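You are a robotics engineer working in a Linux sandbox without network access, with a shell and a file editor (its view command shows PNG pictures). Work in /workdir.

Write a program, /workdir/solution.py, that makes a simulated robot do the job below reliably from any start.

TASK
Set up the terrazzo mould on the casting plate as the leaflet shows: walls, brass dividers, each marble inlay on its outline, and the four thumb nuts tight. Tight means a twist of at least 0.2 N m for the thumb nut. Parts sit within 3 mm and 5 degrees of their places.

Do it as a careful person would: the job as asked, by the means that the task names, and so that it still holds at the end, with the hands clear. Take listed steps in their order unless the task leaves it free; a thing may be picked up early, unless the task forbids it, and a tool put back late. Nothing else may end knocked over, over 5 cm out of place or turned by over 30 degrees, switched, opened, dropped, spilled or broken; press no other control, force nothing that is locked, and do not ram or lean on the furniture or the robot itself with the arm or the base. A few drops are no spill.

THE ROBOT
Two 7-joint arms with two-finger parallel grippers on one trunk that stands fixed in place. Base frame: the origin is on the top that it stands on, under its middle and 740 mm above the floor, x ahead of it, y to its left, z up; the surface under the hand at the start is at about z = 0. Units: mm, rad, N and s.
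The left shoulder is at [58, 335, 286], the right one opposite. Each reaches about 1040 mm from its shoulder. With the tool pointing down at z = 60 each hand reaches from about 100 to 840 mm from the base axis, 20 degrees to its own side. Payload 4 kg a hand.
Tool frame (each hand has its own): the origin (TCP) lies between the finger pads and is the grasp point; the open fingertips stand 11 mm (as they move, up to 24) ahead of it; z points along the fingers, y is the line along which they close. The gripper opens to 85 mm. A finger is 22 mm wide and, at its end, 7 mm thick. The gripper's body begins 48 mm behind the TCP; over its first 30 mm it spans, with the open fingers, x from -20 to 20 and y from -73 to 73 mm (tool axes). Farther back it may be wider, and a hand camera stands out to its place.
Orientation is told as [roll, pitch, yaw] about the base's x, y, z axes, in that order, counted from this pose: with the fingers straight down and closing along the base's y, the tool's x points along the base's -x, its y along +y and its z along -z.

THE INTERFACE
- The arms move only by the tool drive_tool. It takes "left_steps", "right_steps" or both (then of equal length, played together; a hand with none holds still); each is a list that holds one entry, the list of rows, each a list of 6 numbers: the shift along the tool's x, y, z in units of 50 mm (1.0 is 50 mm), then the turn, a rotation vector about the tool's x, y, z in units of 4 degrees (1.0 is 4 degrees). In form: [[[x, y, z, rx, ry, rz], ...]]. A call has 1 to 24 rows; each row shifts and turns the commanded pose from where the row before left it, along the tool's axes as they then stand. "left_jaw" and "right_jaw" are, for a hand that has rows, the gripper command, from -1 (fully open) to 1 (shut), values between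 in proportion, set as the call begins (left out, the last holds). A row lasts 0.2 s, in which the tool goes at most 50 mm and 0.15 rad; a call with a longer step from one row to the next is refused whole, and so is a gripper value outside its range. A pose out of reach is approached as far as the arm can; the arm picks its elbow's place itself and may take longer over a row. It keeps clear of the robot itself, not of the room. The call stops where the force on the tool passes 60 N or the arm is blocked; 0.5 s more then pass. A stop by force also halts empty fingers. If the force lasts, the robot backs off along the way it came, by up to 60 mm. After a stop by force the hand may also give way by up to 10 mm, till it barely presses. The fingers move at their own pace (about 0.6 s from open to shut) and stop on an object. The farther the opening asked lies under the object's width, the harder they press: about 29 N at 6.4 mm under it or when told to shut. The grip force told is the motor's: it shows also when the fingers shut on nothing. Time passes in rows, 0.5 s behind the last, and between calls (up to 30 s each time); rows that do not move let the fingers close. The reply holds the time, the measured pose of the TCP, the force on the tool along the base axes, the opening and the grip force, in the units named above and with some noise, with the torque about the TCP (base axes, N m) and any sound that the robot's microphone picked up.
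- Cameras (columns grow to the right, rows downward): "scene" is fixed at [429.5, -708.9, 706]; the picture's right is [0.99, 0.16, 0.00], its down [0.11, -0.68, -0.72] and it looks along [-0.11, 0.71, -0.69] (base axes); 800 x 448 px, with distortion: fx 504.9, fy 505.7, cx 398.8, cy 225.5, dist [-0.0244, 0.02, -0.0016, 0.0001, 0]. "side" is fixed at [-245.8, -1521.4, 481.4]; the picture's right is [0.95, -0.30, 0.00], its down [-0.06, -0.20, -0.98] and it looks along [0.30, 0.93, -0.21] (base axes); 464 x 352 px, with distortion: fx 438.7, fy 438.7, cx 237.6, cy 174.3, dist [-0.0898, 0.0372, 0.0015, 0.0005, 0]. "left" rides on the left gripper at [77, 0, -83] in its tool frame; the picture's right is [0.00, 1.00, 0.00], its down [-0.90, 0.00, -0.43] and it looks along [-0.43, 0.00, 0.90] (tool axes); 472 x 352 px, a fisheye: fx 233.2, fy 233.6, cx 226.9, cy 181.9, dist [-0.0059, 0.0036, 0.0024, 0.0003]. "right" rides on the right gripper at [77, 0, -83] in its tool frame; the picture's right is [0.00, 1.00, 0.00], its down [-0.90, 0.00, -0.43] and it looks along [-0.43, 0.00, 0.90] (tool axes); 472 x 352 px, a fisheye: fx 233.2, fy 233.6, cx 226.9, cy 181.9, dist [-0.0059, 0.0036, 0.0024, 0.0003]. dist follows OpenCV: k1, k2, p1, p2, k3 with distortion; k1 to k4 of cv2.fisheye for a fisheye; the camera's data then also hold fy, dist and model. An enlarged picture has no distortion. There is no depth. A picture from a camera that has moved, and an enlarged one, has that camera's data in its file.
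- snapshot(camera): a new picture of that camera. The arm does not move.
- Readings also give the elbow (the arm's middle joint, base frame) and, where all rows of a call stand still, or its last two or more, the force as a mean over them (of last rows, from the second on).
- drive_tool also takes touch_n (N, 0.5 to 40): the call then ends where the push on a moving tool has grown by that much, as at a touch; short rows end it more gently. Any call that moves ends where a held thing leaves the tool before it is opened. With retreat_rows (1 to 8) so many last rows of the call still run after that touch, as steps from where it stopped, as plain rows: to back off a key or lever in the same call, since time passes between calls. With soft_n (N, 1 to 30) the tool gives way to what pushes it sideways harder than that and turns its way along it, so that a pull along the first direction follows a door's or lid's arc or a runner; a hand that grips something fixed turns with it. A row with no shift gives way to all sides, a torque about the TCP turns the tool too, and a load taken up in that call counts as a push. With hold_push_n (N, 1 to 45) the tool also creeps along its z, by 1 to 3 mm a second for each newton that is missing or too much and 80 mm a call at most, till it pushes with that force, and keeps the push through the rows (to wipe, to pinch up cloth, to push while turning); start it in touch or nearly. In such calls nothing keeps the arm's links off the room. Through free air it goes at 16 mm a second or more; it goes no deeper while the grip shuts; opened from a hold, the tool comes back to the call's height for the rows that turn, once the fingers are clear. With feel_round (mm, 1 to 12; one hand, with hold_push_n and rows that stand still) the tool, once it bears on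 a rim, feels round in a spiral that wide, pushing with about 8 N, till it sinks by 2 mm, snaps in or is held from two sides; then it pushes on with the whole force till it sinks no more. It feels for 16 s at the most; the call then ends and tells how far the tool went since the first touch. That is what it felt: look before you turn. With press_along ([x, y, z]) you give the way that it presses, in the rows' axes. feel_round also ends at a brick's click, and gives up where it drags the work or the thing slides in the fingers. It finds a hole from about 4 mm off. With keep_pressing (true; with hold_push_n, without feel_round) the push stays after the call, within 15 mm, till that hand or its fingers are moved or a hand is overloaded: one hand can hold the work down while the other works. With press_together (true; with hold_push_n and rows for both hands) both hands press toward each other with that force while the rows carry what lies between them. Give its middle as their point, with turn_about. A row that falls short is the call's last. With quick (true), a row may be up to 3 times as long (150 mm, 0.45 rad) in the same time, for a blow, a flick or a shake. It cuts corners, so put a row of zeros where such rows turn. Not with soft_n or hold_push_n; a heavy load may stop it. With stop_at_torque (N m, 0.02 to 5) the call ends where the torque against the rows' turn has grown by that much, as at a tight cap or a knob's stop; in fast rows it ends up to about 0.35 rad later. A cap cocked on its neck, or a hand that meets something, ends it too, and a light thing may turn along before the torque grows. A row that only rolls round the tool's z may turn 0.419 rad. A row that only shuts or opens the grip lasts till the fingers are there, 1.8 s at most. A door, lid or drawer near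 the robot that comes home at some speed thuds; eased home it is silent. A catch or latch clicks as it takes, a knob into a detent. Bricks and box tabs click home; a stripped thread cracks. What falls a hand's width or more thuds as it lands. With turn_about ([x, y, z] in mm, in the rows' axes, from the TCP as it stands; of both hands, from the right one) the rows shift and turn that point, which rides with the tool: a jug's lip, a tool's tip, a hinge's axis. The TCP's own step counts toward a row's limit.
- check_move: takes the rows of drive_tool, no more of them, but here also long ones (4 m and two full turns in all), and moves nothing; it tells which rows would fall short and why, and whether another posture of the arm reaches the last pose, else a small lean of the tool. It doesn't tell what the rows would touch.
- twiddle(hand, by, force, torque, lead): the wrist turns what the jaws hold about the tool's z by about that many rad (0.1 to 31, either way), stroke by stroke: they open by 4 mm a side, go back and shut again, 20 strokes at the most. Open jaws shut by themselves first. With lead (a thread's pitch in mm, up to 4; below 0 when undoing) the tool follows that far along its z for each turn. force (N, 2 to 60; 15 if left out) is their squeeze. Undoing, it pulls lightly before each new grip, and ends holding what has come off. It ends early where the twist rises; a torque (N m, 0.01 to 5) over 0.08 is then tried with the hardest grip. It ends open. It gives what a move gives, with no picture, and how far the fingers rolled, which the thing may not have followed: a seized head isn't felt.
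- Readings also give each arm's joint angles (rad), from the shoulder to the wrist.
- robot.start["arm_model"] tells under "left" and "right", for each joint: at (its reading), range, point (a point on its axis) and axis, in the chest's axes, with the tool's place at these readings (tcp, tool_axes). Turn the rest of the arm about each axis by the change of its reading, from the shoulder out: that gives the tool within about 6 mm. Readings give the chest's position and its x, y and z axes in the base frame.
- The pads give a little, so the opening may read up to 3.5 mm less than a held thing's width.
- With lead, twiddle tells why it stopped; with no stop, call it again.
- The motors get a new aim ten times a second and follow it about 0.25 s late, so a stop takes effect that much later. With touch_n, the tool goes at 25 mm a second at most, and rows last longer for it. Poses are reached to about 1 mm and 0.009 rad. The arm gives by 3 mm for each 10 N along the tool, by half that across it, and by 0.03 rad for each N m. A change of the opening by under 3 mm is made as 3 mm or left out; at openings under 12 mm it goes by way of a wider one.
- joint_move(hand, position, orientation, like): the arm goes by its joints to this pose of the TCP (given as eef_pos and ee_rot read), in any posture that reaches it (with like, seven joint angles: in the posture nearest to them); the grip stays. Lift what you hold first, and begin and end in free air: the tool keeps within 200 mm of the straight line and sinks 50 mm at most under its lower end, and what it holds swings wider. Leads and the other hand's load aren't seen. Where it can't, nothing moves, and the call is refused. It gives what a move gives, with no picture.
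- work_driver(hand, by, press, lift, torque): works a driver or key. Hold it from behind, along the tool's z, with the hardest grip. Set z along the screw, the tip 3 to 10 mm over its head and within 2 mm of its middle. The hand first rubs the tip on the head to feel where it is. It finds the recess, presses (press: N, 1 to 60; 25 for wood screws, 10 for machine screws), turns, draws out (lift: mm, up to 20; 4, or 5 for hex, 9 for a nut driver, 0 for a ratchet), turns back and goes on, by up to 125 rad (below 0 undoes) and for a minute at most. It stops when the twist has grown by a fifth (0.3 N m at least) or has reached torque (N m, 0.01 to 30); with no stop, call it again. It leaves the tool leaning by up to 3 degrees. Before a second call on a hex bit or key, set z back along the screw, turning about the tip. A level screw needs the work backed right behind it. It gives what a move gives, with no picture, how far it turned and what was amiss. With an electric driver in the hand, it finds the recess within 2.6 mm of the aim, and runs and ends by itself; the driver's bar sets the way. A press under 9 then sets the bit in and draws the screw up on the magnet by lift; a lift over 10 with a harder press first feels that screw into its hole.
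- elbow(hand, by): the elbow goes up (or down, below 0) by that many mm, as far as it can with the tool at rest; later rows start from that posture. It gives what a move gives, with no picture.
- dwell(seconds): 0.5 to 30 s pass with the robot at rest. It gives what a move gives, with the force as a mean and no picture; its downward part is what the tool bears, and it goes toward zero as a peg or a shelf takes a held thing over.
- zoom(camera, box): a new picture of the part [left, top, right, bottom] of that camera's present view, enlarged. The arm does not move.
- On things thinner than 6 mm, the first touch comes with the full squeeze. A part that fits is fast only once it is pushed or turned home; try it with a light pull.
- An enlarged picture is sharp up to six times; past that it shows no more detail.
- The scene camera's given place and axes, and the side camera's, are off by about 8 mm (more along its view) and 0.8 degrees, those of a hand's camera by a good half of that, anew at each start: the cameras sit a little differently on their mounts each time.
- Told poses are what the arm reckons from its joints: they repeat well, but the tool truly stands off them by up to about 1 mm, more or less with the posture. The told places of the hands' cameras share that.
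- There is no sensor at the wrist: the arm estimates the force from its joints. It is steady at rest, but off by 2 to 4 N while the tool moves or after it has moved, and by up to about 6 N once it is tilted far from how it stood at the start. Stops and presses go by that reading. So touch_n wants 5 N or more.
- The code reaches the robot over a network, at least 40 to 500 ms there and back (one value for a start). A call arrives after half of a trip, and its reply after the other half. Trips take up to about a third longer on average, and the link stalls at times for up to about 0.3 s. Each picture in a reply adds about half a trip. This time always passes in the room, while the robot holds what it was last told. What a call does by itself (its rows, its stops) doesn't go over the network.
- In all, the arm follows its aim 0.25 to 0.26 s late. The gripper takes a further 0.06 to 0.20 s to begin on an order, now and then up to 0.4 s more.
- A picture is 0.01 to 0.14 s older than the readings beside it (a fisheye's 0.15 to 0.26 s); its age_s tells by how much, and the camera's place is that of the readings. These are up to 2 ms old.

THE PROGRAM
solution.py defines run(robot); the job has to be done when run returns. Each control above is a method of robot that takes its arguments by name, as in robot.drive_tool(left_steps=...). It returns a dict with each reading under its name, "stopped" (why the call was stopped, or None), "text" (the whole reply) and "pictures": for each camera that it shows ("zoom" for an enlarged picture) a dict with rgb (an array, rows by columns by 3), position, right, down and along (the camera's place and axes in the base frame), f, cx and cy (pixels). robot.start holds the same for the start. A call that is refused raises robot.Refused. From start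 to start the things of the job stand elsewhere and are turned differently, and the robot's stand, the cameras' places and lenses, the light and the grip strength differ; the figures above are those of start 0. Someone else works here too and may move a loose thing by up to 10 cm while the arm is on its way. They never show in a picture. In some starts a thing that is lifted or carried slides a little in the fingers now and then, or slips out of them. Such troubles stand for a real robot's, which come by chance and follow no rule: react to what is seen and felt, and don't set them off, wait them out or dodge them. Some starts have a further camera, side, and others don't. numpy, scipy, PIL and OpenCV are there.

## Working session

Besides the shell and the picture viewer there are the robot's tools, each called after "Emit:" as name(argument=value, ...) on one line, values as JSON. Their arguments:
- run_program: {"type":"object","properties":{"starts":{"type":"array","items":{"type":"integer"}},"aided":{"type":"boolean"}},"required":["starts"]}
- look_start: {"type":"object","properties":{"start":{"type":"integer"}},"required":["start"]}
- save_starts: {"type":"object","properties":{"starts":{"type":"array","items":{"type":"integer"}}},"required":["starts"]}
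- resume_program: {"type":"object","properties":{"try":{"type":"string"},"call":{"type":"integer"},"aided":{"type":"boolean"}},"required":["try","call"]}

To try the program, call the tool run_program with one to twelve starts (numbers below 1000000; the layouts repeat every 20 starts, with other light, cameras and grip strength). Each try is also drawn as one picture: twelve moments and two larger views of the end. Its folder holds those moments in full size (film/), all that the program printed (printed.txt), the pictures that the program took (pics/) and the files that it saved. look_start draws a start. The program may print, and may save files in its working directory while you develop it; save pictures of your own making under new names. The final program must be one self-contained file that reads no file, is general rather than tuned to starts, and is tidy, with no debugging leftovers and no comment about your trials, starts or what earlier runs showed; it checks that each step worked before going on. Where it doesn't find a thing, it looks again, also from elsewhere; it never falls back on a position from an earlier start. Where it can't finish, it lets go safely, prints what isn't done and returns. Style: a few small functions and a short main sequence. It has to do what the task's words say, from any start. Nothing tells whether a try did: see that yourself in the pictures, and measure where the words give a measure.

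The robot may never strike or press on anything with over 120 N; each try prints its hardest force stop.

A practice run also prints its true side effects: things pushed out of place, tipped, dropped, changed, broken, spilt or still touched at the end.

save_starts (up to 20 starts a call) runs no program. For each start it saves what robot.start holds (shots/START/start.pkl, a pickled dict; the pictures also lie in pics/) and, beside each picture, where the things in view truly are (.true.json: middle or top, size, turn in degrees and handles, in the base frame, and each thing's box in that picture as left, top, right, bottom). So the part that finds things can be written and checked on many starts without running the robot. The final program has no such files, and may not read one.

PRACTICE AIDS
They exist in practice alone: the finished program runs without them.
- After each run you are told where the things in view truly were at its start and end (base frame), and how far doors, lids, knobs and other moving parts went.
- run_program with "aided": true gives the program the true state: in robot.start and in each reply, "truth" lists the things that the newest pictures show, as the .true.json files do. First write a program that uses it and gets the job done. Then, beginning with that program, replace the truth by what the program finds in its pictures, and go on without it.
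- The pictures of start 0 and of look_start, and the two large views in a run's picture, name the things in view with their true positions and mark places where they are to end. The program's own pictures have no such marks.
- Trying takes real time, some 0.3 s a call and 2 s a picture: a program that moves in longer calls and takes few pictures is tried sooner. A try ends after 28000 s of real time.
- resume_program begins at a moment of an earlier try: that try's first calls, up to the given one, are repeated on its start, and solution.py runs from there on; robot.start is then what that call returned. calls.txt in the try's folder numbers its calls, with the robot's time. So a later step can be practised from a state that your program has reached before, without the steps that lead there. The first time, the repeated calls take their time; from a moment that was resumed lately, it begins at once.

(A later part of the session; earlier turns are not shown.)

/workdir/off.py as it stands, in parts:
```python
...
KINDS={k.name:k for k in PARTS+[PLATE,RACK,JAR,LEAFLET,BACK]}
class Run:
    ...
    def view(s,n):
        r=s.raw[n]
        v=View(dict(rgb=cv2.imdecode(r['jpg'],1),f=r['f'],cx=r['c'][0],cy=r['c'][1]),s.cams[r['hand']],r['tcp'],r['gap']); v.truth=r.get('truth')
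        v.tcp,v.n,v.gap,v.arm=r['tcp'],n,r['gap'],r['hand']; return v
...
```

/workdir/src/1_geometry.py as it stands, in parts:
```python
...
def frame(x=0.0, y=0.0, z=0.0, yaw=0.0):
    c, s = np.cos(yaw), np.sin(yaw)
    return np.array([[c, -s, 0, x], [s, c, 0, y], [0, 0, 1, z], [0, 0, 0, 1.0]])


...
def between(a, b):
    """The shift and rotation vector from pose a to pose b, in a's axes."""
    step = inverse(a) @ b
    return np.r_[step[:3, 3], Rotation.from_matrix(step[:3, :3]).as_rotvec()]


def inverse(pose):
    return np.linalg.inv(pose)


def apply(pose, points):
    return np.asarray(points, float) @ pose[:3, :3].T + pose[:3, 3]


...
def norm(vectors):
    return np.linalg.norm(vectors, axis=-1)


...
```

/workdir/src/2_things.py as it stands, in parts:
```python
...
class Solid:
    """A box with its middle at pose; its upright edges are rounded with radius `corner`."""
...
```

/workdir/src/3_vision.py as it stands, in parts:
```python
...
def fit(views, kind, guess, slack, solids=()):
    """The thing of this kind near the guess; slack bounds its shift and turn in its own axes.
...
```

View /workdir/v/a.png

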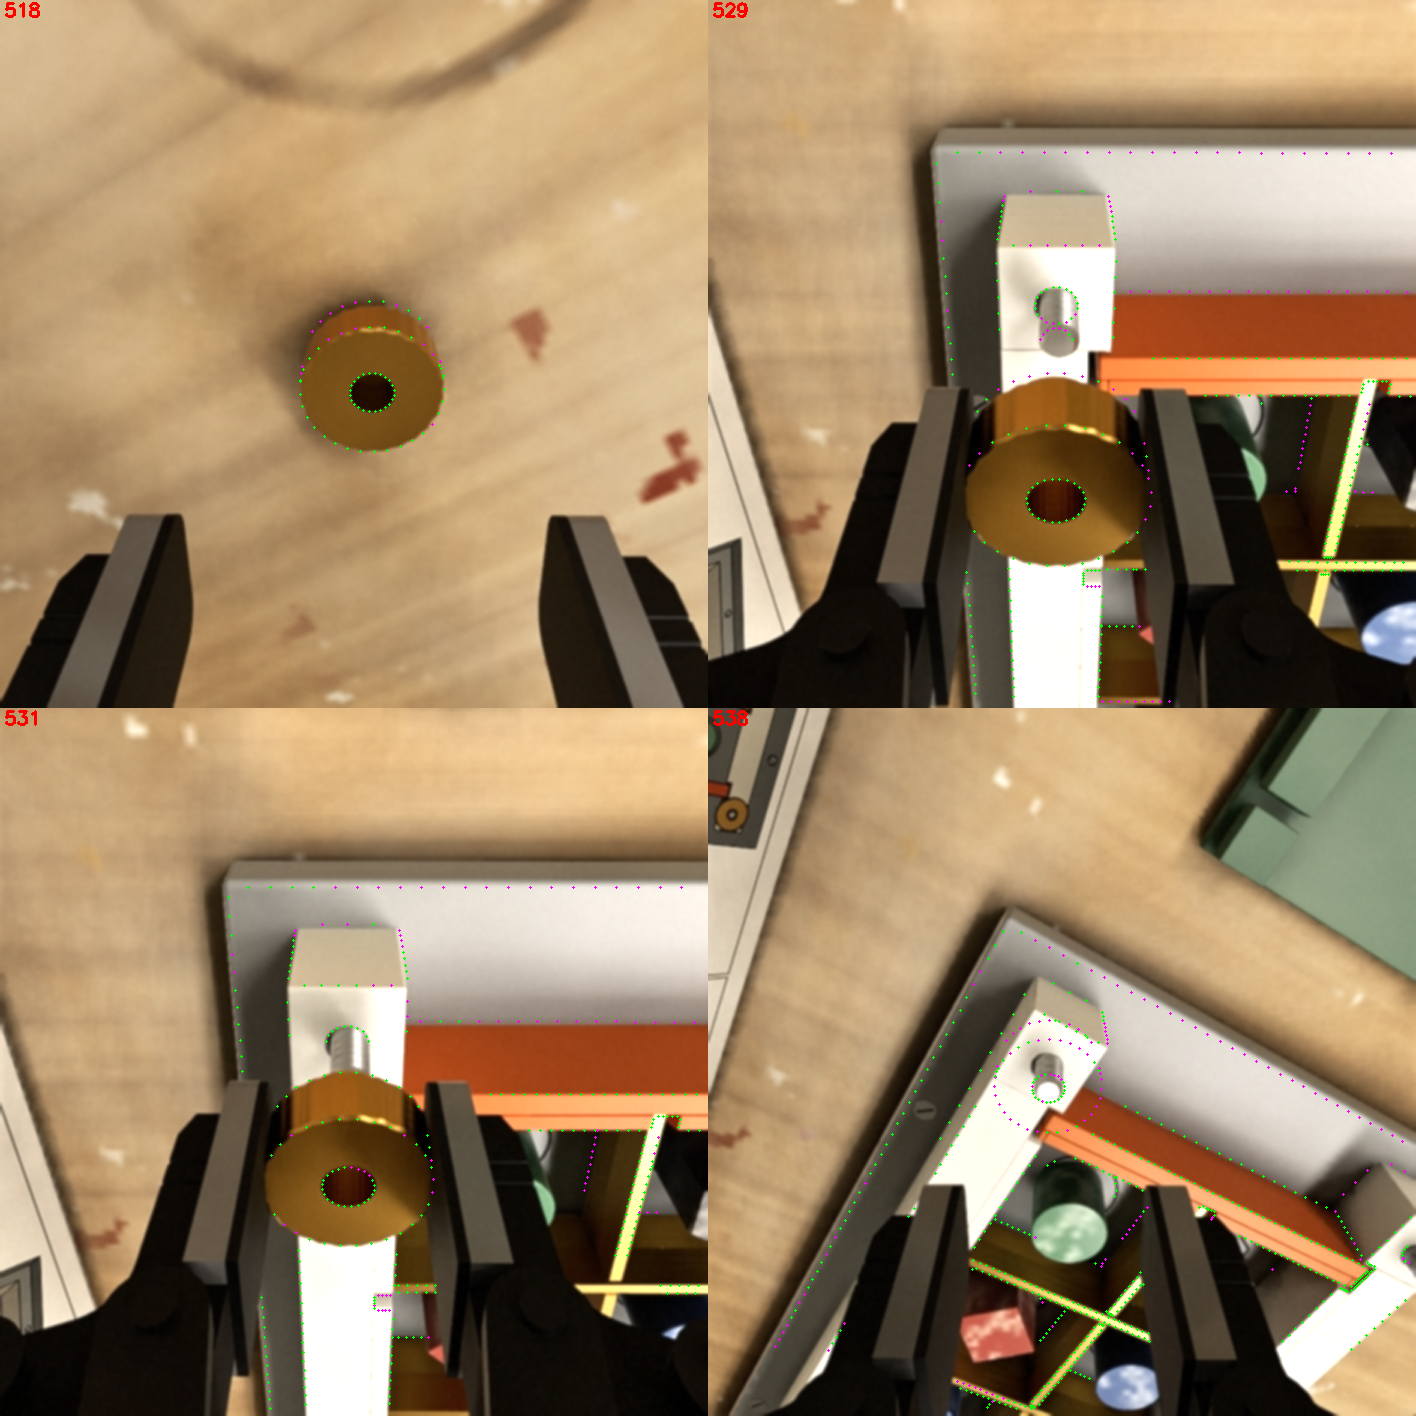

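```bash
cd /workdir && cat > sl.py <<'E'
from off import *
for d in sorted(glob.glob('runs/%s_start*'%sys.argv[1])):
    try: r=Run(sys.argv[1]+'_'+d.split('start')[1])
    except Exception as e: continue
    last=None; out=[]; cnt=0
    for f in r.fits:
        if f['kind'] in KINDS and f['slack'][0]==2.5:
            v=r.raw[f['views'][0]]; k=KINDS[f['kind']]; tr=v['truth']
            if not tr: continue
            c=apply(f['guess'],[0,0,k.half[2]]); near=[x for x in tr if x['name'].split()[0] in k.name]
            if not near: continue
            x=min(near,key=lambda x:norm(c-x['centre']))
            t=apply(inverse(v['tcp']),x['centre']); first=last is None or v['n']-last[0]>9
            ref=apply(inverse(v['tcp']),c) if first else last[1]; cnt+=first
            if norm((t-ref)[[0,2]])>2 or x['tilt']>1: out.append('   %d %s %s d%s tilt%s gap%.1f score%.2f'%(v['n'],k.name[:9],'carry' if first else 'later',(t-ref).round(1),x['tilt'],v['gap'],f['score']))
            last=(v['n'],t)
    print(d,cnt,'carries'); print('\n'.join(out[:14]))
E
python sl.py 012; grep -h "left the tool" runs/012_*/log.txt | cut -c1-150; grep -B1 -A1 -m2 "side wall.*TRUE" runs/012_start0/log.txt | cut -c1-150; grep -A14 " plan " runs/012_start0/log.txt | grep "plan\|fit\|jaw" | cut -c1-150
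```

```text
runs/012_start0 1 carries
   82 side wall carry d[76.9  0.7  0.2] tilt0 gap24.0 score0.27
runs/012_start1 16 carries
   371 blue roun later d[ 0.7  0.4 -0.8] tilt2 gap25.6 score0.76
   424 red squar later d[ 0.2 -0.2  0.3] tilt2 gap23.9 score0.79
runs/012_start2 0 carries

runs/012_start3 1 carries

runs/012_start4 5 carries
   180 end wall carry d[-0.2  0.3  3.3] tilt4 gap10.0 score0.53
   182 end wall later d[ 0.2 -0.2 -0.8] tilt4 gap10.0 score0.57
   194 end wall carry d[-1.4 -0.3  4.4] tilt5 gap10.0 score0.56
   196 end wall later d[-0.1 -0.5 -1. ] tilt4 gap10.0 score0.59
   202 end wall later d[ 0.4 -0.3  0.1] tilt5 gap10.0 score0.55
   204 end wall later d[-0.7 -0.1  0.5] tilt4 gap10.0 score0.56
   211 end wall later d[-0.1  0.1  0.2] tilt5 gap10.0 score0.47
   213 end wall later d[ 0.2 -0.3 -0.2] tilt4 gap10.0 score0.58
   216 end wall later d[ 0.3  0.6 -0.4] tilt5 gap10.0 score0.52
   218 end wall later d[-0.3 -0.5  0.5] tilt4 gap10.0 score0.57
   222 end wall later d[0.4 1.1 0.1] tilt5 gap10.0 score0.53
   224 end wall later d[ 0.6 -0.2 -0.2] tilt3 gap10.0 score0.71
   227 end wall later d[-1.  -0.7 -0.4] tilt2 gap10.0 score0.76
runs/012_start5 16 carries
   112 side wall carry d[0.9 0.4 4.9] tilt2 gap24.1 score0.45
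   375 blue roun later d[-0.3  0.2 -0.1] tilt2 gap25.5 score0.71
   396 blue roun later d[ 0.  -0.9 -0.1] tilt2 gap26.1 score0.72
   430 red squar later d[ 0.5 -0.1 -0.4] tilt2 gap24.1 score0.81
   432 red squar later d[-0.3  0.3  0.8] tilt2 gap24.1 score0.78
   495 green rou later d[-0.2  0.3  0. ] tilt2 gap26.1 score0.73
   497 green rou later d[-1.   0.1  0.1] tilt2 gap26.1 score0.71
runs/012_start6 16 carries
   385 blue roun later d[-0.2  0.4  0.1] tilt2 gap25.7 score0.71
   387 blue roun later d[ 0.4 -0.1  0.2] tilt2 gap25.7 score0.79
   435 red squar later d[ 0.2 -0.2  0.6] tilt2 gap24.1 score0.72
   439 red squar later d[ 0.5  0.5 -0.1] tilt2 gap24.1 score0.72
   444 red squar later d[-0.3  0.6 -0.4] tilt3 gap24.1 score0.68
   446 red squar later d[-0.5 -0.6  0.7] tilt2 gap24.1 score0.69
   451 red squar later d[ 0.3  0.1 -0.6] tilt2 gap24.1 score0.70
   453 red squar later d[ 0.2  0.3 -0.3] tilt3 gap24.1 score0.77
   456 red squar later d[-0.1  0.1  0.7] tilt2 gap24.1 score0.66
   458 red squar later d[ 0.  -0.4 -1.1] tilt2 gap24.1 score0.71
   461 red squar later d[-0.5  0.3  0.1] tilt2 gap24.1 score0.71
   463 red squar later d[ 0.9 -0.2  1.4] tilt2 gap24.1 score0.65
   466 red squar later d[-0.   0.3 -0.6] tilt2 gap24.1 score0.65
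   468 red squar later d[-0.6 -0.5  0.1] tilt2 gap24.1 score0.72
runs/012_start7 0 carries

runs/012_start8 18 carries
   92 side wall carry d[ 0.1 -0.6 -2.5] tilt0 gap24.1 score0.61
   151 end wall carry d[ 1.2 -0.4 -2.1] tilt1 gap10.1 score0.64
   369 blue roun later d[-0.1  0.   0.3] tilt2 gap25.9 score0.72
   516 green rou later d[-0.1  0.7  0.2] tilt2 gap25.6 score0.75
runs/012_start9 18 carries
   388 black hex carry d[ 2.5 -0.1 -4. ] tilt0 gap25.9 score0.74
   460 blue roun carry d[-1.8  1.5 -1.1] tilt0 gap25.6 score0.80
     #566 l 15  t1102 [469.2, 177.8, 100.0] F [-0.6, 0.2, 0.8] g 0.0  STOP in row 12 (left hand): the held thing left the tool {'stopped in row 12 (le
  TROUBLE in put : stopped in row 12 (left hand): the held thing left the tool; the commanded pose is now the measured one
<run_path>.Trouble: stopped in row 12 (left hand): the held thing left the tool; the commanded pose is now the measured one
     #68 l 2  t155 [388.6, 295.4, 175.1] F [-0.1, -1.6, -1.5] g 50.4   
    fit [69] side wall 0.84 [378.5, 230.8, -0.0, 0.0, -0.0, -178.9] d [0.4, -1.2, -0.0, 0.0, 0.0, 0.1] TRUE [-0.5, 0.8, 0.0] yaw -0 tilt 0
    fit [69] side wall 0.49 [378.6, 230.7, -0.0, -0.0, 0.0, 1.1] d [-0.3, 1.1, -0.0, -0.0, 0.0, 0.1] TRUE [0.4, -0.7, 0.0] yaw 180 tilt 0
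    fit [69] side wall 0.83 [387.7, 295.5, -0.0, 0.0, 0.0, -179.3] d [0.6, -0.6, -0.0, 0.0, 0.0, 0.0] TRUE [-1.3, 0.5, -0.0] yaw 0 tilt 0
  plan left c1.1 off0 d18 p0 r0 o39  [388.3, 295.0, -0.0, 0.0, -0.0, -179.3]
     #65 l 1 {'left_jaw': -0.18} t147 [441.6, 3.9, 200.1] F [1.0, 1.2, 1.1] g 50.4   
    fit [69] side wall 0.84 [378.5, 230.8, -0.0, 0.0, -0.0, -178.9] d [0.4, -1.2, -0.0, 0.0, 0.0, 0.1] TRUE [-0.5, 0.8, 0.0] yaw -0 tilt 0
    fit [69] side wall 0.49 [378.6, 230.7, -0.0, -0.0, 0.0, 1.1] d [-0.3, 1.1, -0.0, -0.0, 0.0, 0.1] TRUE [0.4, -0.7, 0.0] yaw 180 tilt 0
    fit [69] side wall 0.83 [387.7, 295.5, -0.0, 0.0, 0.0, -179.3] d [0.6, -0.6, -0.0, 0.0, 0.0, 0.0] TRUE [-1.3, 0.5, -0.0] yaw 0 tilt 0
    fit [69] side wall 0.52 [387.8, 295.7, -0.0, -0.0, 0.0, 0.6] d [-0.5, 0.8, -0.0, 0.0, -0.0, -0.0] TRUE [1.2, -0.7, 0.0] yaw -180 tilt 0
    fit [69] end wall 0.77 [373.5, 433.6, 0.0, 0.0, -0.0, 166.6] d [0.0, 0.8, -0.0, -0.0, 0.0, 0.3] TRUE [-0.1, -1.5, -0.0] yaw 0 tilt 0
    fit [69] end wall 0.71 [373.8, 433.5, 0.0, -0.0, 0.0, -13.4] d [0.2, -0.8, -0.0, 0.0, -0.0, 0.3] TRUE [-0.1, 1.5, -0.0] yaw -180 tilt 0
    fit [69] blue round inlay 0.78 [533.1, 168.2, -0.0, -0.0, -0.0, -0.0] d [0.1, 2.4, 0.0, -0.0, -0.0, 0.0] TRUE [0.9, -2.2, -0.0] yaw 0 tilt 0
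    fit [69] green round inlay 0.81 [197.2, 296.6, 0.0, 0.0, -0.0, 0.0] d [0.1, -0.2, -0.0, -0.0, -0.0, -0.0] TRUE [-1.2, 0.4, 0.0] yaw -0 tilt 0
    fit [69] thumb nut 0.90 [352.6, 180.6, -0.0, -0.0, -0.0, 0.0] d [0.7, 2.2, -0.0, 0.0, -0.0, 0.0] 
  plan left c1.1 off0 d18 p0 r0 o39  [387.7, 295.5, -0.0, 0.0, 0.0, -179.3]
     #71 l 1 {'left_jaw': 0.08} t156 [388.6, 295.4, 175.3] F [-0.3, -1.6, -1.5] g 39.2   
     #77 l 1 {'left_jaw': 1.0} t165 [387.8, 295.1, 34.4] F [1.2, 0.1, 0.7] g 24.0   
```

```bash
cd /workdir && sed -n '/#70\|#71 /,/#82/p' runs/012_start0/log.txt | grep "#" | cut -c1-120 | head -12; echo; tail -42 runs/012_start3/log.txt | grep "#\|TRUE" | grep "#\|side" | cut -c1-160 | tail -9; echo; tail -45 runs/012_start5/log.txt | grep "#\|plan\|fit" | cut -c1-140 | tail -10; echo;  sed -n '/#378 /,/\[388\] mould/p' runs/012_start9/log.txt | cut -c1-150; grep -B12 "#378 " runs/012_start9/log.txt | grep "plan\|hex" | cut -c1-150
```

```text
     #71 l 1 {'left_jaw': 0.08} t156 [388.6, 295.4, 175.3] F [-0.3, -1.6, -1.5] g 39.2   
     #72 l 5  t158 [387.1, 295.0, 60.1] F [0.1, -1.2, 1.4] g 39.2   
     #73 l 2  t159 [388.0, 295.1, 60.2] F [0.2, -1.5, 0.5] g 39.2   
     #74 l 10 {'touch_n': 7.0} t162 [387.6, 295.0, 34.2] F [1.1, -0.3, -0.1] g 39.2   
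     #75 l 2  t163 [387.7, 296.3, 34.4] F [1.3, -0.5, 0.0] g 39.2   
     #76 l 2  t164 [387.8, 295.1, 34.4] F [0.9, -0.1, -0.3] g 39.2   
     #77 l 1 {'left_jaw': 1.0} t165 [387.8, 295.1, 34.4] F [1.2, 0.1, 0.7] g 24.0   
     #78 l 5  t167 [388.6, 295.8, 60.0] F [1.4, -1.1, -1.8] g 24.0   
     #79 l 24  t172 [313.6, 0.7, 110.5] F [0.2, -0.7, -2.1] g 24.0   
     #80 l 1  t173 [313.7, 0.5, 110.6] F [0.5, -1.6, -2.5] g 24.0   
     #81 l 2  t174 [314.5, 0.3, 111.6] F [0.2, -1.5, -2.2] g 24.0   

     #96 l 1 {'left_jaw': -0.18} t208 [270.5, 568.5, 319.9] F [0.3, -1.1, -1.6] g 50.4   
     #97 l 15  t212 [386.4, 193.1, 175.7] F [-2.4, -0.8, -0.3] g 50.4   
     #98 l 2  t213 [386.7, 193.4, 175.8] F [-0.9, -2.9, -0.6] g 50.4   
    fit [99] side wall 0.83 [386.1, 194.0, -0.0, 0.0, 0.0, -176.2] d [0.4, -0.7, -0.0, 0.0, 0.0, 0.2] TRUE [-0.9, 0.1, -0.0] yaw 0 tilt 0
    fit [99] side wall 0.49 [386.6, 194.2, 0.0, 0.0, -0.0, 3.7] d [0.1, 0.9, -0.0, 0.0, -0.0, 0.2] TRUE [0.3, -0.2, -0.0] yaw -180 tilt 0
     #101 l 1 {'left_jaw': 0.08} t215 [386.6, 193.3, 175.6] F [-0.8, -2.8, -0.7] g 39.3   
     #102 l 5  t217 [386.2, 194.4, 60.2] F [-0.3, -0.4, -0.2] g 39.3   
     #103 l 10 {'touch_n': 7.0} t219 [385.9, 194.1, 44.5] F [-2.3, -0.1, 0.1] g 39.3  STOP in row 8 (left hand): touch {'stopped in row 8 (left hand)': "the for
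     #104 l 6  t221 [386.5, 192.6, 175.4] F [-1.5, -0.9, -2.1] g 39.3   

  plan left c0.8 off0 d13 p0 r0 o43  [474.0, 433.1, 0.0, 0.0, -0.0, -0.0]
     #559 l 1 {'left_jaw': -0.01} t1088 [473.5, 432.4, 88.6] F [0.2, 2.1, 0.2] g 42.9   
     #560 l 2  t1090 [473.4, 433.3, 60.1] F [-0.4, 0.9, 0.3] g 42.9   
     #561 l 2  t1091 [474.6, 433.6, 60.6] F [-0.5, 0.7, 0.1] g 42.9   
     #562 l 2  t1092 [473.7, 433.5, 60.2] F [0.0, 0.4, 0.0] g 42.9   
     #563 l 11 {'touch_n': 7.0} t1096 [473.5, 433.6, 29.8] F [-1.0, 0.9, 0.8] g 42.9   
     #564 l 1 {'left_jaw': 1.0} t1097 [473.6, 433.8, 30.0] F [-1.0, 1.1, 0.8] g 27.3   
     #565 l 5  t1099 [474.4, 432.6, 59.9] F [-0.8, 0.8, -1.3] g 27.3   
     #566 l 15  t1102 [469.2, 177.8, 100.0] F [-0.6, 0.2, 0.8] g 0.0  STOP in row 12 (left hand): the held thing left the tool {'stopped in 
    arm.travel(arm.holding(raised(plan.target, entry_height(kind) + 21)), bench.solids())
```

View /workdir/runs/012_start5/film.png

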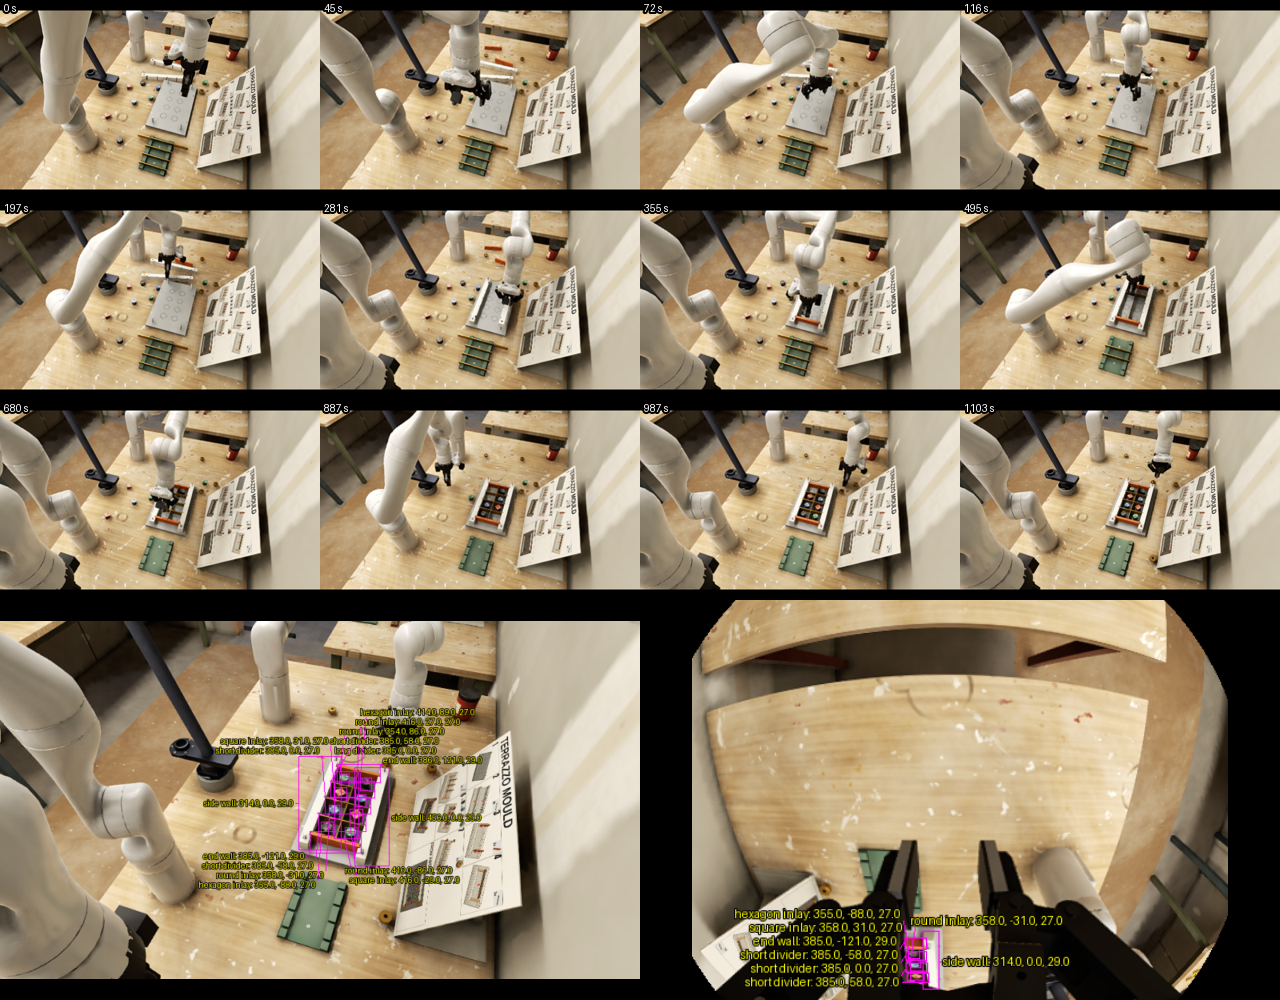

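```bash
cd /workdir && cat > mv.py <<'E'
from off import *
for d in sorted(glob.glob('runs/%s_start*'%sys.argv[1])):
    r=Run(sys.argv[1]+'_'+d.split('start')[1]); known=[]; seen_at={}
    n0=r.states[0]['n']
    for n,v in r.raw.items():
        for x in v['truth'] or []:
            c=np.array(x['centre'])
            if c[2]>20: continue
            if not any(x['name']==k and norm(c-p)<3 for k,p in known):
                if n>n0: print(d[-7:],n,x['name'],c,'yaw',x['yaw'],'tilt',x['tilt'],'tcp',v['tcp'][:3,3].round(0),'old',[p.tolist() for k,p in known if k==x['name'] and norm(c-p)<102][:2])
                known.append((x['name'],c))
E
python mv.py 012; grep "LOOK_FOR\|RELAY" runs/012_*/log.txt | cut -c10-130 | awk '{k=$1" "$2" "$NF} k!=p{print} {p=k}' | head -50
```

```text
_start1 328 hexagon inlay [241. 240.  12.] yaw -31.0 tilt 0 tcp [240. 240. 101.] old []
_start6 177 end wall [322. 241.  14.] yaw 0.0 tilt 0 tcp [340. 240. 121.] old []
_start6 571 round inlay [280. 239.  12.] yaw 161.0 tilt 0 tcp [280. 240.  87.] old []
_start8 426 square inlay [ 281. -320.   12.] yaw -90.0 tilt 0 tcp [ 281. -321.   86.] old [[291.0, -368.0, 12.0]]
_start8 472 square inlay [ 161. -200.   12.] yaw -120.0 tilt 0 tcp [ 159. -200.   88.] old [[106.0, -243.0, 12.0]]
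_start9 448 round inlay [201. -79.  12.] yaw -22.0 tilt 0 tcp [200. -80.  87.] old [[171.0, -164.0, 12.0]]
start1/log.txt:  plan right c9.7 off1 d13 p15 r0 o41 RELAY [207.9, 361.3, 0.0, -0.0, -0.0, 24.3]
start1/log.txt:  plan right c9.7 off1 d13 p15 r0 o41 RELAY [205.3, 360.9, -0.0, 0.0, -0.0, 23.2]
start1/log.txt:  plan left c10.3 off-1 d13 p-15 r0 o43 RELAY [727.1, 281.7, 0.0, 0.0, 0.0, 0.0]
start1/log.txt:  plan left c10.3 off-1 d13 p-15 r0 o43 RELAY [726.1, 280.9, 0.0, -0.0, 0.0, -0.0]
start6/log.txt:  plan left c9.7 off-1 d18 p-15 r0 o25 RELAY [229.9, 439.8, 0.0, 0.0, -0.0, -7.2]
start6/log.txt:  plan left c9.7 off-1 d18 p-15 r0 o25 RELAY [227.9, 440.8, -0.0, 0.0, -0.0, -6.9]
start6/log.txt:  plan right c9.8 off1 d13 p15 r0 o41 RELAY [212.0, 365.7, -0.0, 0.0, -0.0, 0.0]
start8/log.txt:  plan right c9.5 off-1 d13 p-15 r0 o39 RELAY [292.7, -367.8, 0.0, -0.0, -0.0, 22.8]
start8/log.txt:  plan right c9.5 off-1 d13 p-15 r0 o39 RELAY [290.6, -368.2, -0.0, -0.0, -0.0, 24.0]
start8/log.txt:  plan left c9.6 off-1 d13 p-15 r0 o39 RELAY [108.1, -242.7, -0.0, 0.0, -0.0, 46.9]
start8/log.txt:  plan left c9.6 off-1 d13 p-15 r0 o39 RELAY [104.9, -243.1, -0.0, 0.0, 0.0, 46.0]
start9/log.txt:  plan right c9.6 off-1 d13 p-15 r0 o41 RELAY [219.6, -457.5, -0.0, 0.0, -0.0, 0.0]
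start9/log.txt: LOOK_FOR thumb nut [402.21 195.31   0.  ]
```

```bash
cd /workdir && cat > t13.py <<'E'
from off import *
def carries(run):
  for d in sorted(glob.glob('runs/%s_start*'%run)):
    try: r=Run(run+'_'+d.split('start')[1])
    except Exception as e: continue
    last=-99
    for f in r.fits:
        if f['kind'] in KINDS and f['slack'][0]==2.5:
            n=f['views'][0]; first=n-last>9; last=n
            if first: yield d.split('start')[1],r,f,r.view(n),KINDS[f['kind']]
if __name__=='__main__':
  rows={}
  for s,r,f,v,k in carries('012'):
    g=f['guess']; sol=[Solid(*x) for x in f['solids']]
    a=fit([v],k.gripped,g,[2,1.5,0,0,0,.015],sol); b=fit([v],k.gripped,g@frame(z=-2.5),[1.5,1.5,6,0,.12 if k.symmetry in (1,2) else 0,.015],sol)
    c=apply(g,[0,0,k.half[2]]); near=[x for x in v.truth if x['name'].split()[0] in k.name]
    T=''
    if near:
        x=min(near,key=lambda x:norm(c-x['centre'])); T='true %5.1f %5.1f t%d'%(*((x['centre']-c)@g[:3,:3])[[0,2]],x['tilt'])
    d=lambda t:'%.2f x%5.1f z%5.1f p%5.1f'%(t.score,*((apply(t.pose,[0,0,k.half[2]])-c)@g[:3,:3])[[0,2]],np.degrees(between(g,t.pose)[4]))
    rows.setdefault(k.name,[]).append('%s %3d %s | %s | %s'%(s,v.n,d(a)[:11],d(b),T))
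  for k,L in rows.items():
    print(k); L+=['']
    for a,b in zip(L[::2],L[1::2]): print('%-68s   %s'%(a,b))
E
python t13.py
```

```text
side wall
0  82 0.20 x -2.4 | 0.27 x  1.4 z -8.9 p  5.8 | true -76.9  -0.0 t0    1  85 0.46 x -0.8 | 0.66 x -0.3 z -1.7 p -0.2 | true  -1.0   0.2 t0
1 110 0.42 x -0.9 | 0.52 x -1.1 z -0.5 p  0.7 | true  -1.1  -0.3 t0    3  82 0.50 x -1.1 | 0.73 x -0.3 z -1.6 p -0.5 | true  -0.7   0.3 t0
4  84 0.45 x -1.1 | 0.63 x -0.6 z -0.9 p -1.0 | true  -0.9  -0.2 t0    4 108 0.40 x -0.9 | 0.57 x -0.1 z -2.0 p -0.0 | true  -0.1   0.5 t0
5  83 0.50 x -0.7 | 0.51 x  0.1 z -1.8 p -0.7 | true  -0.2   0.1 t0    5 112 0.33 x -0.3 | 0.61 x  0.6 z -6.3 p  3.0 | true  -0.9  -4.9 t2
6  81 0.49 x -0.4 | 0.66 x  0.3 z -1.1 p -1.3 | true  -0.2   0.3 t0    6 111 0.55 x -0.5 | 0.56 x -0.1 z -1.5 p  0.1 | true   0.2   0.2 t0
8  80 0.45 x -0.3 | 0.64 x  0.3 z -0.4 p -1.1 | true  -0.1   0.5 t0    8  92 0.61 x -0.0 | 0.61 x -0.0 z -0.0 p  0.0 | true  -0.1   2.5 t0
8 111 0.38 x -1.4 | 0.57 x -0.5 z -2.4 p -0.2 | true  -0.8   0.2 t0    9  83 0.49 x  0.8 | 0.60 x  0.4 z -0.6 p  0.7 | true   0.9   0.4 t0
9 111 0.57 x -1.6 | 0.69 x -1.2 z -0.6 p -0.5 | true  -1.0  -0.4 t1    
end wall
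1 135 0.49 x -0.2 | 0.66 x -0.5 z -1.6 p -0.2 | true  -0.4   0.3 t0    1 165 0.47 x -0.4 | 0.62 x  0.4 z -2.1 p  0.1 | true  -0.1  -0.5 t1
4 143 0.47 x  0.0 | 0.66 x -0.3 z -2.0 p -0.3 | true   0.1  -0.0 t0    4 180 0.36 x -0.2 | 0.75 x  0.5 z -4.5 p -4.0 | true   0.2  -3.3 t4
4 194 0.46 x -0.1 | 0.66 x  1.1 z -4.3 p -3.9 | true   1.4  -4.4 t5    5 152 0.55 x  0.9 | 0.73 x  0.7 z -0.1 p  1.6 | true  -0.1   0.3 t0
5 180 0.50 x  0.6 | 0.67 x  0.7 z -1.1 p  0.4 | true  -0.0  -0.2 t0    6 137 0.57 x -0.2 | 0.71 x -0.7 z -0.8 p -0.5 | true   0.9   0.9 t0
6 190 0.46 x  0.1 | 0.70 x -0.6 z -1.7 p -0.5 | true  -0.0   0.2 t0    8 139 0.50 x -0.2 | 0.63 x -0.7 z -1.5 p -0.7 | true   1.0   0.2 t0
8 151 0.65 x  0.0 | 0.64 x  0.3 z  0.5 p -0.5 | true   1.2   2.1 t1    8 171 0.56 x  0.3 | 0.68 x  0.4 z -1.5 p  0.3 | true   0.1   0.5 t0
9 138 0.47 x  0.2 | 0.66 x  0.0 z -1.6 p -0.2 | true   0.7  -0.5 t0    9 150 0.65 x  0.4 | 0.68 x  0.5 z  0.2 p  0.2 | true   1.4   1.4 t1
9 178 0.52 x -0.0 | 0.67 x  0.1 z -1.4 p  0.4 | true  -0.5   0.0 t0    
long divider
1 191 0.57 x  0.1 | 0.56 x -0.3 z -1.1 p -0.2 | true  -0.0   0.4 t0    5 206 0.52 x -0.4 | 0.59 x -0.0 z -1.4 p -1.6 | true  -0.2   0.2 t0
6 218 0.59 x  0.2 | 0.58 x -1.1 z  3.4 p -6.5 | true  -0.1  -0.2 t0    8 200 0.51 x  0.3 | 0.53 x -0.9 z -2.5 p -2.3 | true  -0.0   0.5 t0
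9 204 0.58 x  0.3 | 0.64 x -0.0 z -1.2 p  0.1 | true   0.3  -0.0 t0    
short divider
1 218 0.76 x -0.0 | 0.92 x -0.2 z -0.9 p -0.2 | true  -0.8   0.6 t0    1 243 0.69 x  0.5 | 0.86 x  0.1 z -1.1 p -0.1 | true   1.0   0.0 t0
1 268 0.70 x -0.1 | 0.85 x -0.4 z -0.9 p -0.1 | true   0.2   0.3 t0    5 231 0.73 x -0.7 | 0.90 x -1.1 z -1.5 p -0.3 | true  -0.9   0.0 t0
5 256 0.71 x -0.0 | 0.87 x -0.5 z -1.6 p -0.1 | true  -0.2  -0.0 t0    5 284 0.71 x  0.2 | 0.87 x -0.3 z -1.4 p -0.0 | true  -0.3  -0.1 t0
6 243 0.74 x  0.5 | 0.90 x -0.1 z -1.5 p -0.0 | true  -0.7   0.6 t0    6 268 0.68 x  0.4 | 0.86 x -0.3 z -1.5 p  0.2 | true   0.2  -0.3 t0
6 292 0.70 x  0.4 | 0.86 x -0.3 z -1.7 p  0.1 | true  -0.1  -0.2 t0    8 227 0.69 x  0.3 | 0.85 x -0.2 z -1.2 p  0.1 | true   0.1   0.8 t0
8 253 0.70 x  0.2 | 0.87 x -0.4 z -1.5 p  0.1 | true   0.7   0.1 t0    8 276 0.73 x  0.1 | 0.86 x -0.6 z -1.6 p  0.2 | true  -0.8  -0.4 t0
9 233 0.59 x -0.0 | 0.78 x  0.1 z -1.1 p -0.1 | true   0.8   0.3 t0    9 281 0.68 x  0.4 | 0.86 x -0.1 z -1.2 p  0.2 | true   1.2   0.3 t0
9 315 0.69 x  0.6 | 0.83 x  0.2 z -1.1 p  0.2 | true   1.5  -0.1 t0    
black hexagon inlay
1 295 0.45 x -0.7 | 0.68 x -2.3 z -3.6 p  0.0 | true  -0.6   0.4 t0    1 340 0.45 x -0.6 | 0.64 x -2.2 z -3.4 p  0.0 | true  -0.7  -0.6 t0
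5 310 0.37 x  1.4 | 0.64 x -1.5 z -3.9 p  0.0 | true   0.2   0.8 t1    5 339 0.48 x  0.0 | 0.70 x -2.3 z -3.4 p -0.0 | true   0.3  -0.4 t0
6 320 0.41 x  0.2 | 0.69 x -2.3 z -4.6 p -0.0 | true  -0.6   0.7 t0    6 354 0.53 x -0.9 | 0.69 x -3.0 z -4.3 p -0.0 | true  -0.9  -0.2 t1
8 304 0.36 x  0.1 | 0.60 x -2.0 z -3.9 p  0.0 | true  -0.3  -0.3 t0    8 339 0.42 x -0.0 | 0.69 x -2.3 z -3.2 p  0.0 | true  -0.4   0.3 t0
9 343 0.46 x -0.5 | 0.72 x -2.3 z -3.4 p  0.0 | true  -0.9   0.6 t1    9 376 0.59 x  0.3 | 0.71 x -1.6 z -4.3 p  0.0 | true   0.3   0.2 t0
9 388 0.75 x  0.0 | 0.75 x -0.0 z -0.0 p  0.0 | true   2.5   4.0 t0    
blue round inlay
1 365 0.53 x -0.7 | 0.56 x -2.2 z -2.6 p -0.0 | true  -0.3  -0.8 t0    1 394 0.54 x -0.2 | 0.69 x -3.0 z -4.5 p -0.0 | true   0.9   0.4 t0
5 370 0.48 x -0.4 | 0.62 x -2.2 z -3.0 p -0.0 | true   0.5   0.2 t0    5 394 0.39 x -0.4 | 0.51 x -2.2 z -2.8 p -0.0 | true   0.7  -0.3 t0
6 380 0.45 x -0.4 | 0.54 x -2.5 z -3.5 p -0.0 | true   1.0  -0.2 t0    6 408 0.43 x -0.3 | 0.66 x -3.1 z -4.1 p -0.0 | true  -0.6  -0.0 t0
8 364 0.46 x -0.9 | 0.54 x -2.6 z -2.8 p -0.0 | true   0.1   0.5 t1    8 392 0.34 x  1.1 | 0.66 x -2.2 z -3.4 p  0.0 | true  -0.9  -0.1 t1
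9 412 0.49 x -0.6 | 0.51 x -1.9 z -2.5 p  0.0 | true   0.0   0.2 t1    9 460 0.39 x -0.5 | 0.78 x -2.4 z -2.8 p  0.0 | true  -1.8   1.1 t0
red square inlay
1 419 0.56 x -0.2 | 0.58 x -1.7 z -2.7 p -0.0 | true   0.5   0.1 t1    1 447 0.56 x  0.5 | 0.80 x -1.3 z -2.7 p  0.0 | true   0.6   0.1 t0
5 419 0.64 x  1.6 | 0.69 x -3.8 z -5.4 p -0.0 | true   0.8  -0.4 t0    5 458 0.50 x  1.7 | 0.69 x -2.1 z -3.8 p -0.0 | true  -0.0  -0.1 t0
6 433 0.55 x  2.0 | 0.83 x -1.7 z -3.8 p  0.0 | true  -0.8   0.6 t0    6 510 0.59 x -0.2 | 0.73 x -4.6 z -5.8 p  0.0 | true  -0.5   0.2 t0
8 437 0.69 x  0.3 | 0.77 x -3.7 z -5.4 p -0.0 | true   1.4   0.4 t0    8 484 0.63 x  1.3 | 0.69 x -3.9 z -4.8 p -0.0 | true   0.0   0.3 t1
9 487 0.64 x  0.7 | 0.79 x -1.6 z -3.3 p -0.0 | true   1.0  -0.2 t1    9 516 0.70 x  1.1 | 0.79 x -1.4 z -2.7 p  0.0 | true  -0.2  -0.2 t0
green round inlay
1 473 0.47 x  0.4 | 0.61 x -1.7 z -2.8 p -0.0 | true  -0.4  -0.3 t0    1 502 0.49 x  0.2 | 0.66 x -1.8 z -2.8 p  0.0 | true  -0.3   0.6 t0
5 484 0.36 x  0.6 | 0.55 x -2.2 z -3.5 p -0.0 | true  -0.1  -0.6 t0    5 518 0.37 x -0.1 | 0.70 x -2.5 z -3.0 p  0.0 | true  -0.4  -0.6 t0
6 540 0.53 x -0.5 | 0.58 x -2.8 z -4.0 p -0.0 | true  -0.3   0.3 t0    6 580 0.44 x  1.7 | 0.66 x -1.7 z -3.8 p  0.0 | true   0.1   0.4 t0
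8 508 0.36 x  0.8 | 0.44 x -2.4 z -3.9 p -0.0 | true   1.3  -0.3 t0    8 536 0.37 x  1.2 | 0.66 x -1.3 z -2.9 p  0.0 | true  -0.2   0.3 t0
9 545 0.27 x  0.5 | 0.51 x -1.9 z -3.1 p -0.0 | true   0.5   0.4 t0    9 572 0.42 x  1.4 | 0.74 x -1.2 z -3.1 p  0.0 | true  -0.2  -0.2 t0
thumb nut
1 529 0.49 x  1.4 | 0.76 x -3.4 z -4.5 p -0.0 |                        1 560 0.27 x  1.2 | 0.76 x -2.7 z -4.6 p -0.0 | 
1 588 0.61 x  0.8 | 0.85 x -4.0 z -4.6 p -0.0 |                        1 637 0.49 x  1.6 | 0.77 x -3.3 z -4.5 p  0.0 | 
5 544 0.49 x  0.2 | 0.65 x -3.0 z -3.7 p  0.0 |                        6 605 0.46 x  0.7 | 0.76 x -3.5 z -4.8 p -0.0 | 
6 629 0.53 x -0.1 | 0.65 x -2.0 z -2.4 p -0.0 |                        6 656 0.51 x  0.5 | 0.81 x -3.8 z -5.0 p -0.0 | 
6 683 0.49 x  0.8 | 0.70 x -3.6 z -5.0 p -0.0 |                        8 562 0.45 x  0.5 | 0.79 x -3.7 z -4.8 p -0.0 | 
8 589 0.39 x  0.4 | 0.75 x -3.9 z -4.9 p -0.0 |                        8 615 0.52 x  0.9 | 0.81 x -3.3 z -4.9 p -0.0 | 
8 642 0.43 x  1.4 | 0.88 x -3.4 z -5.4 p  0.0 |                        9 599 0.53 x  1.0 | 0.68 x -3.3 z -4.8 p -0.0 | 
9 645 0.50 x  0.8 | 0.80 x -3.4 z -4.9 p -0.0 |                        9 675 0.54 x  1.5 | 0.80 x -2.6 z -4.6 p -0.0 | 
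9 703 0.50 x  0.7 | 0.79 x -3.5 z -4.7 p -0.0 |                        
```

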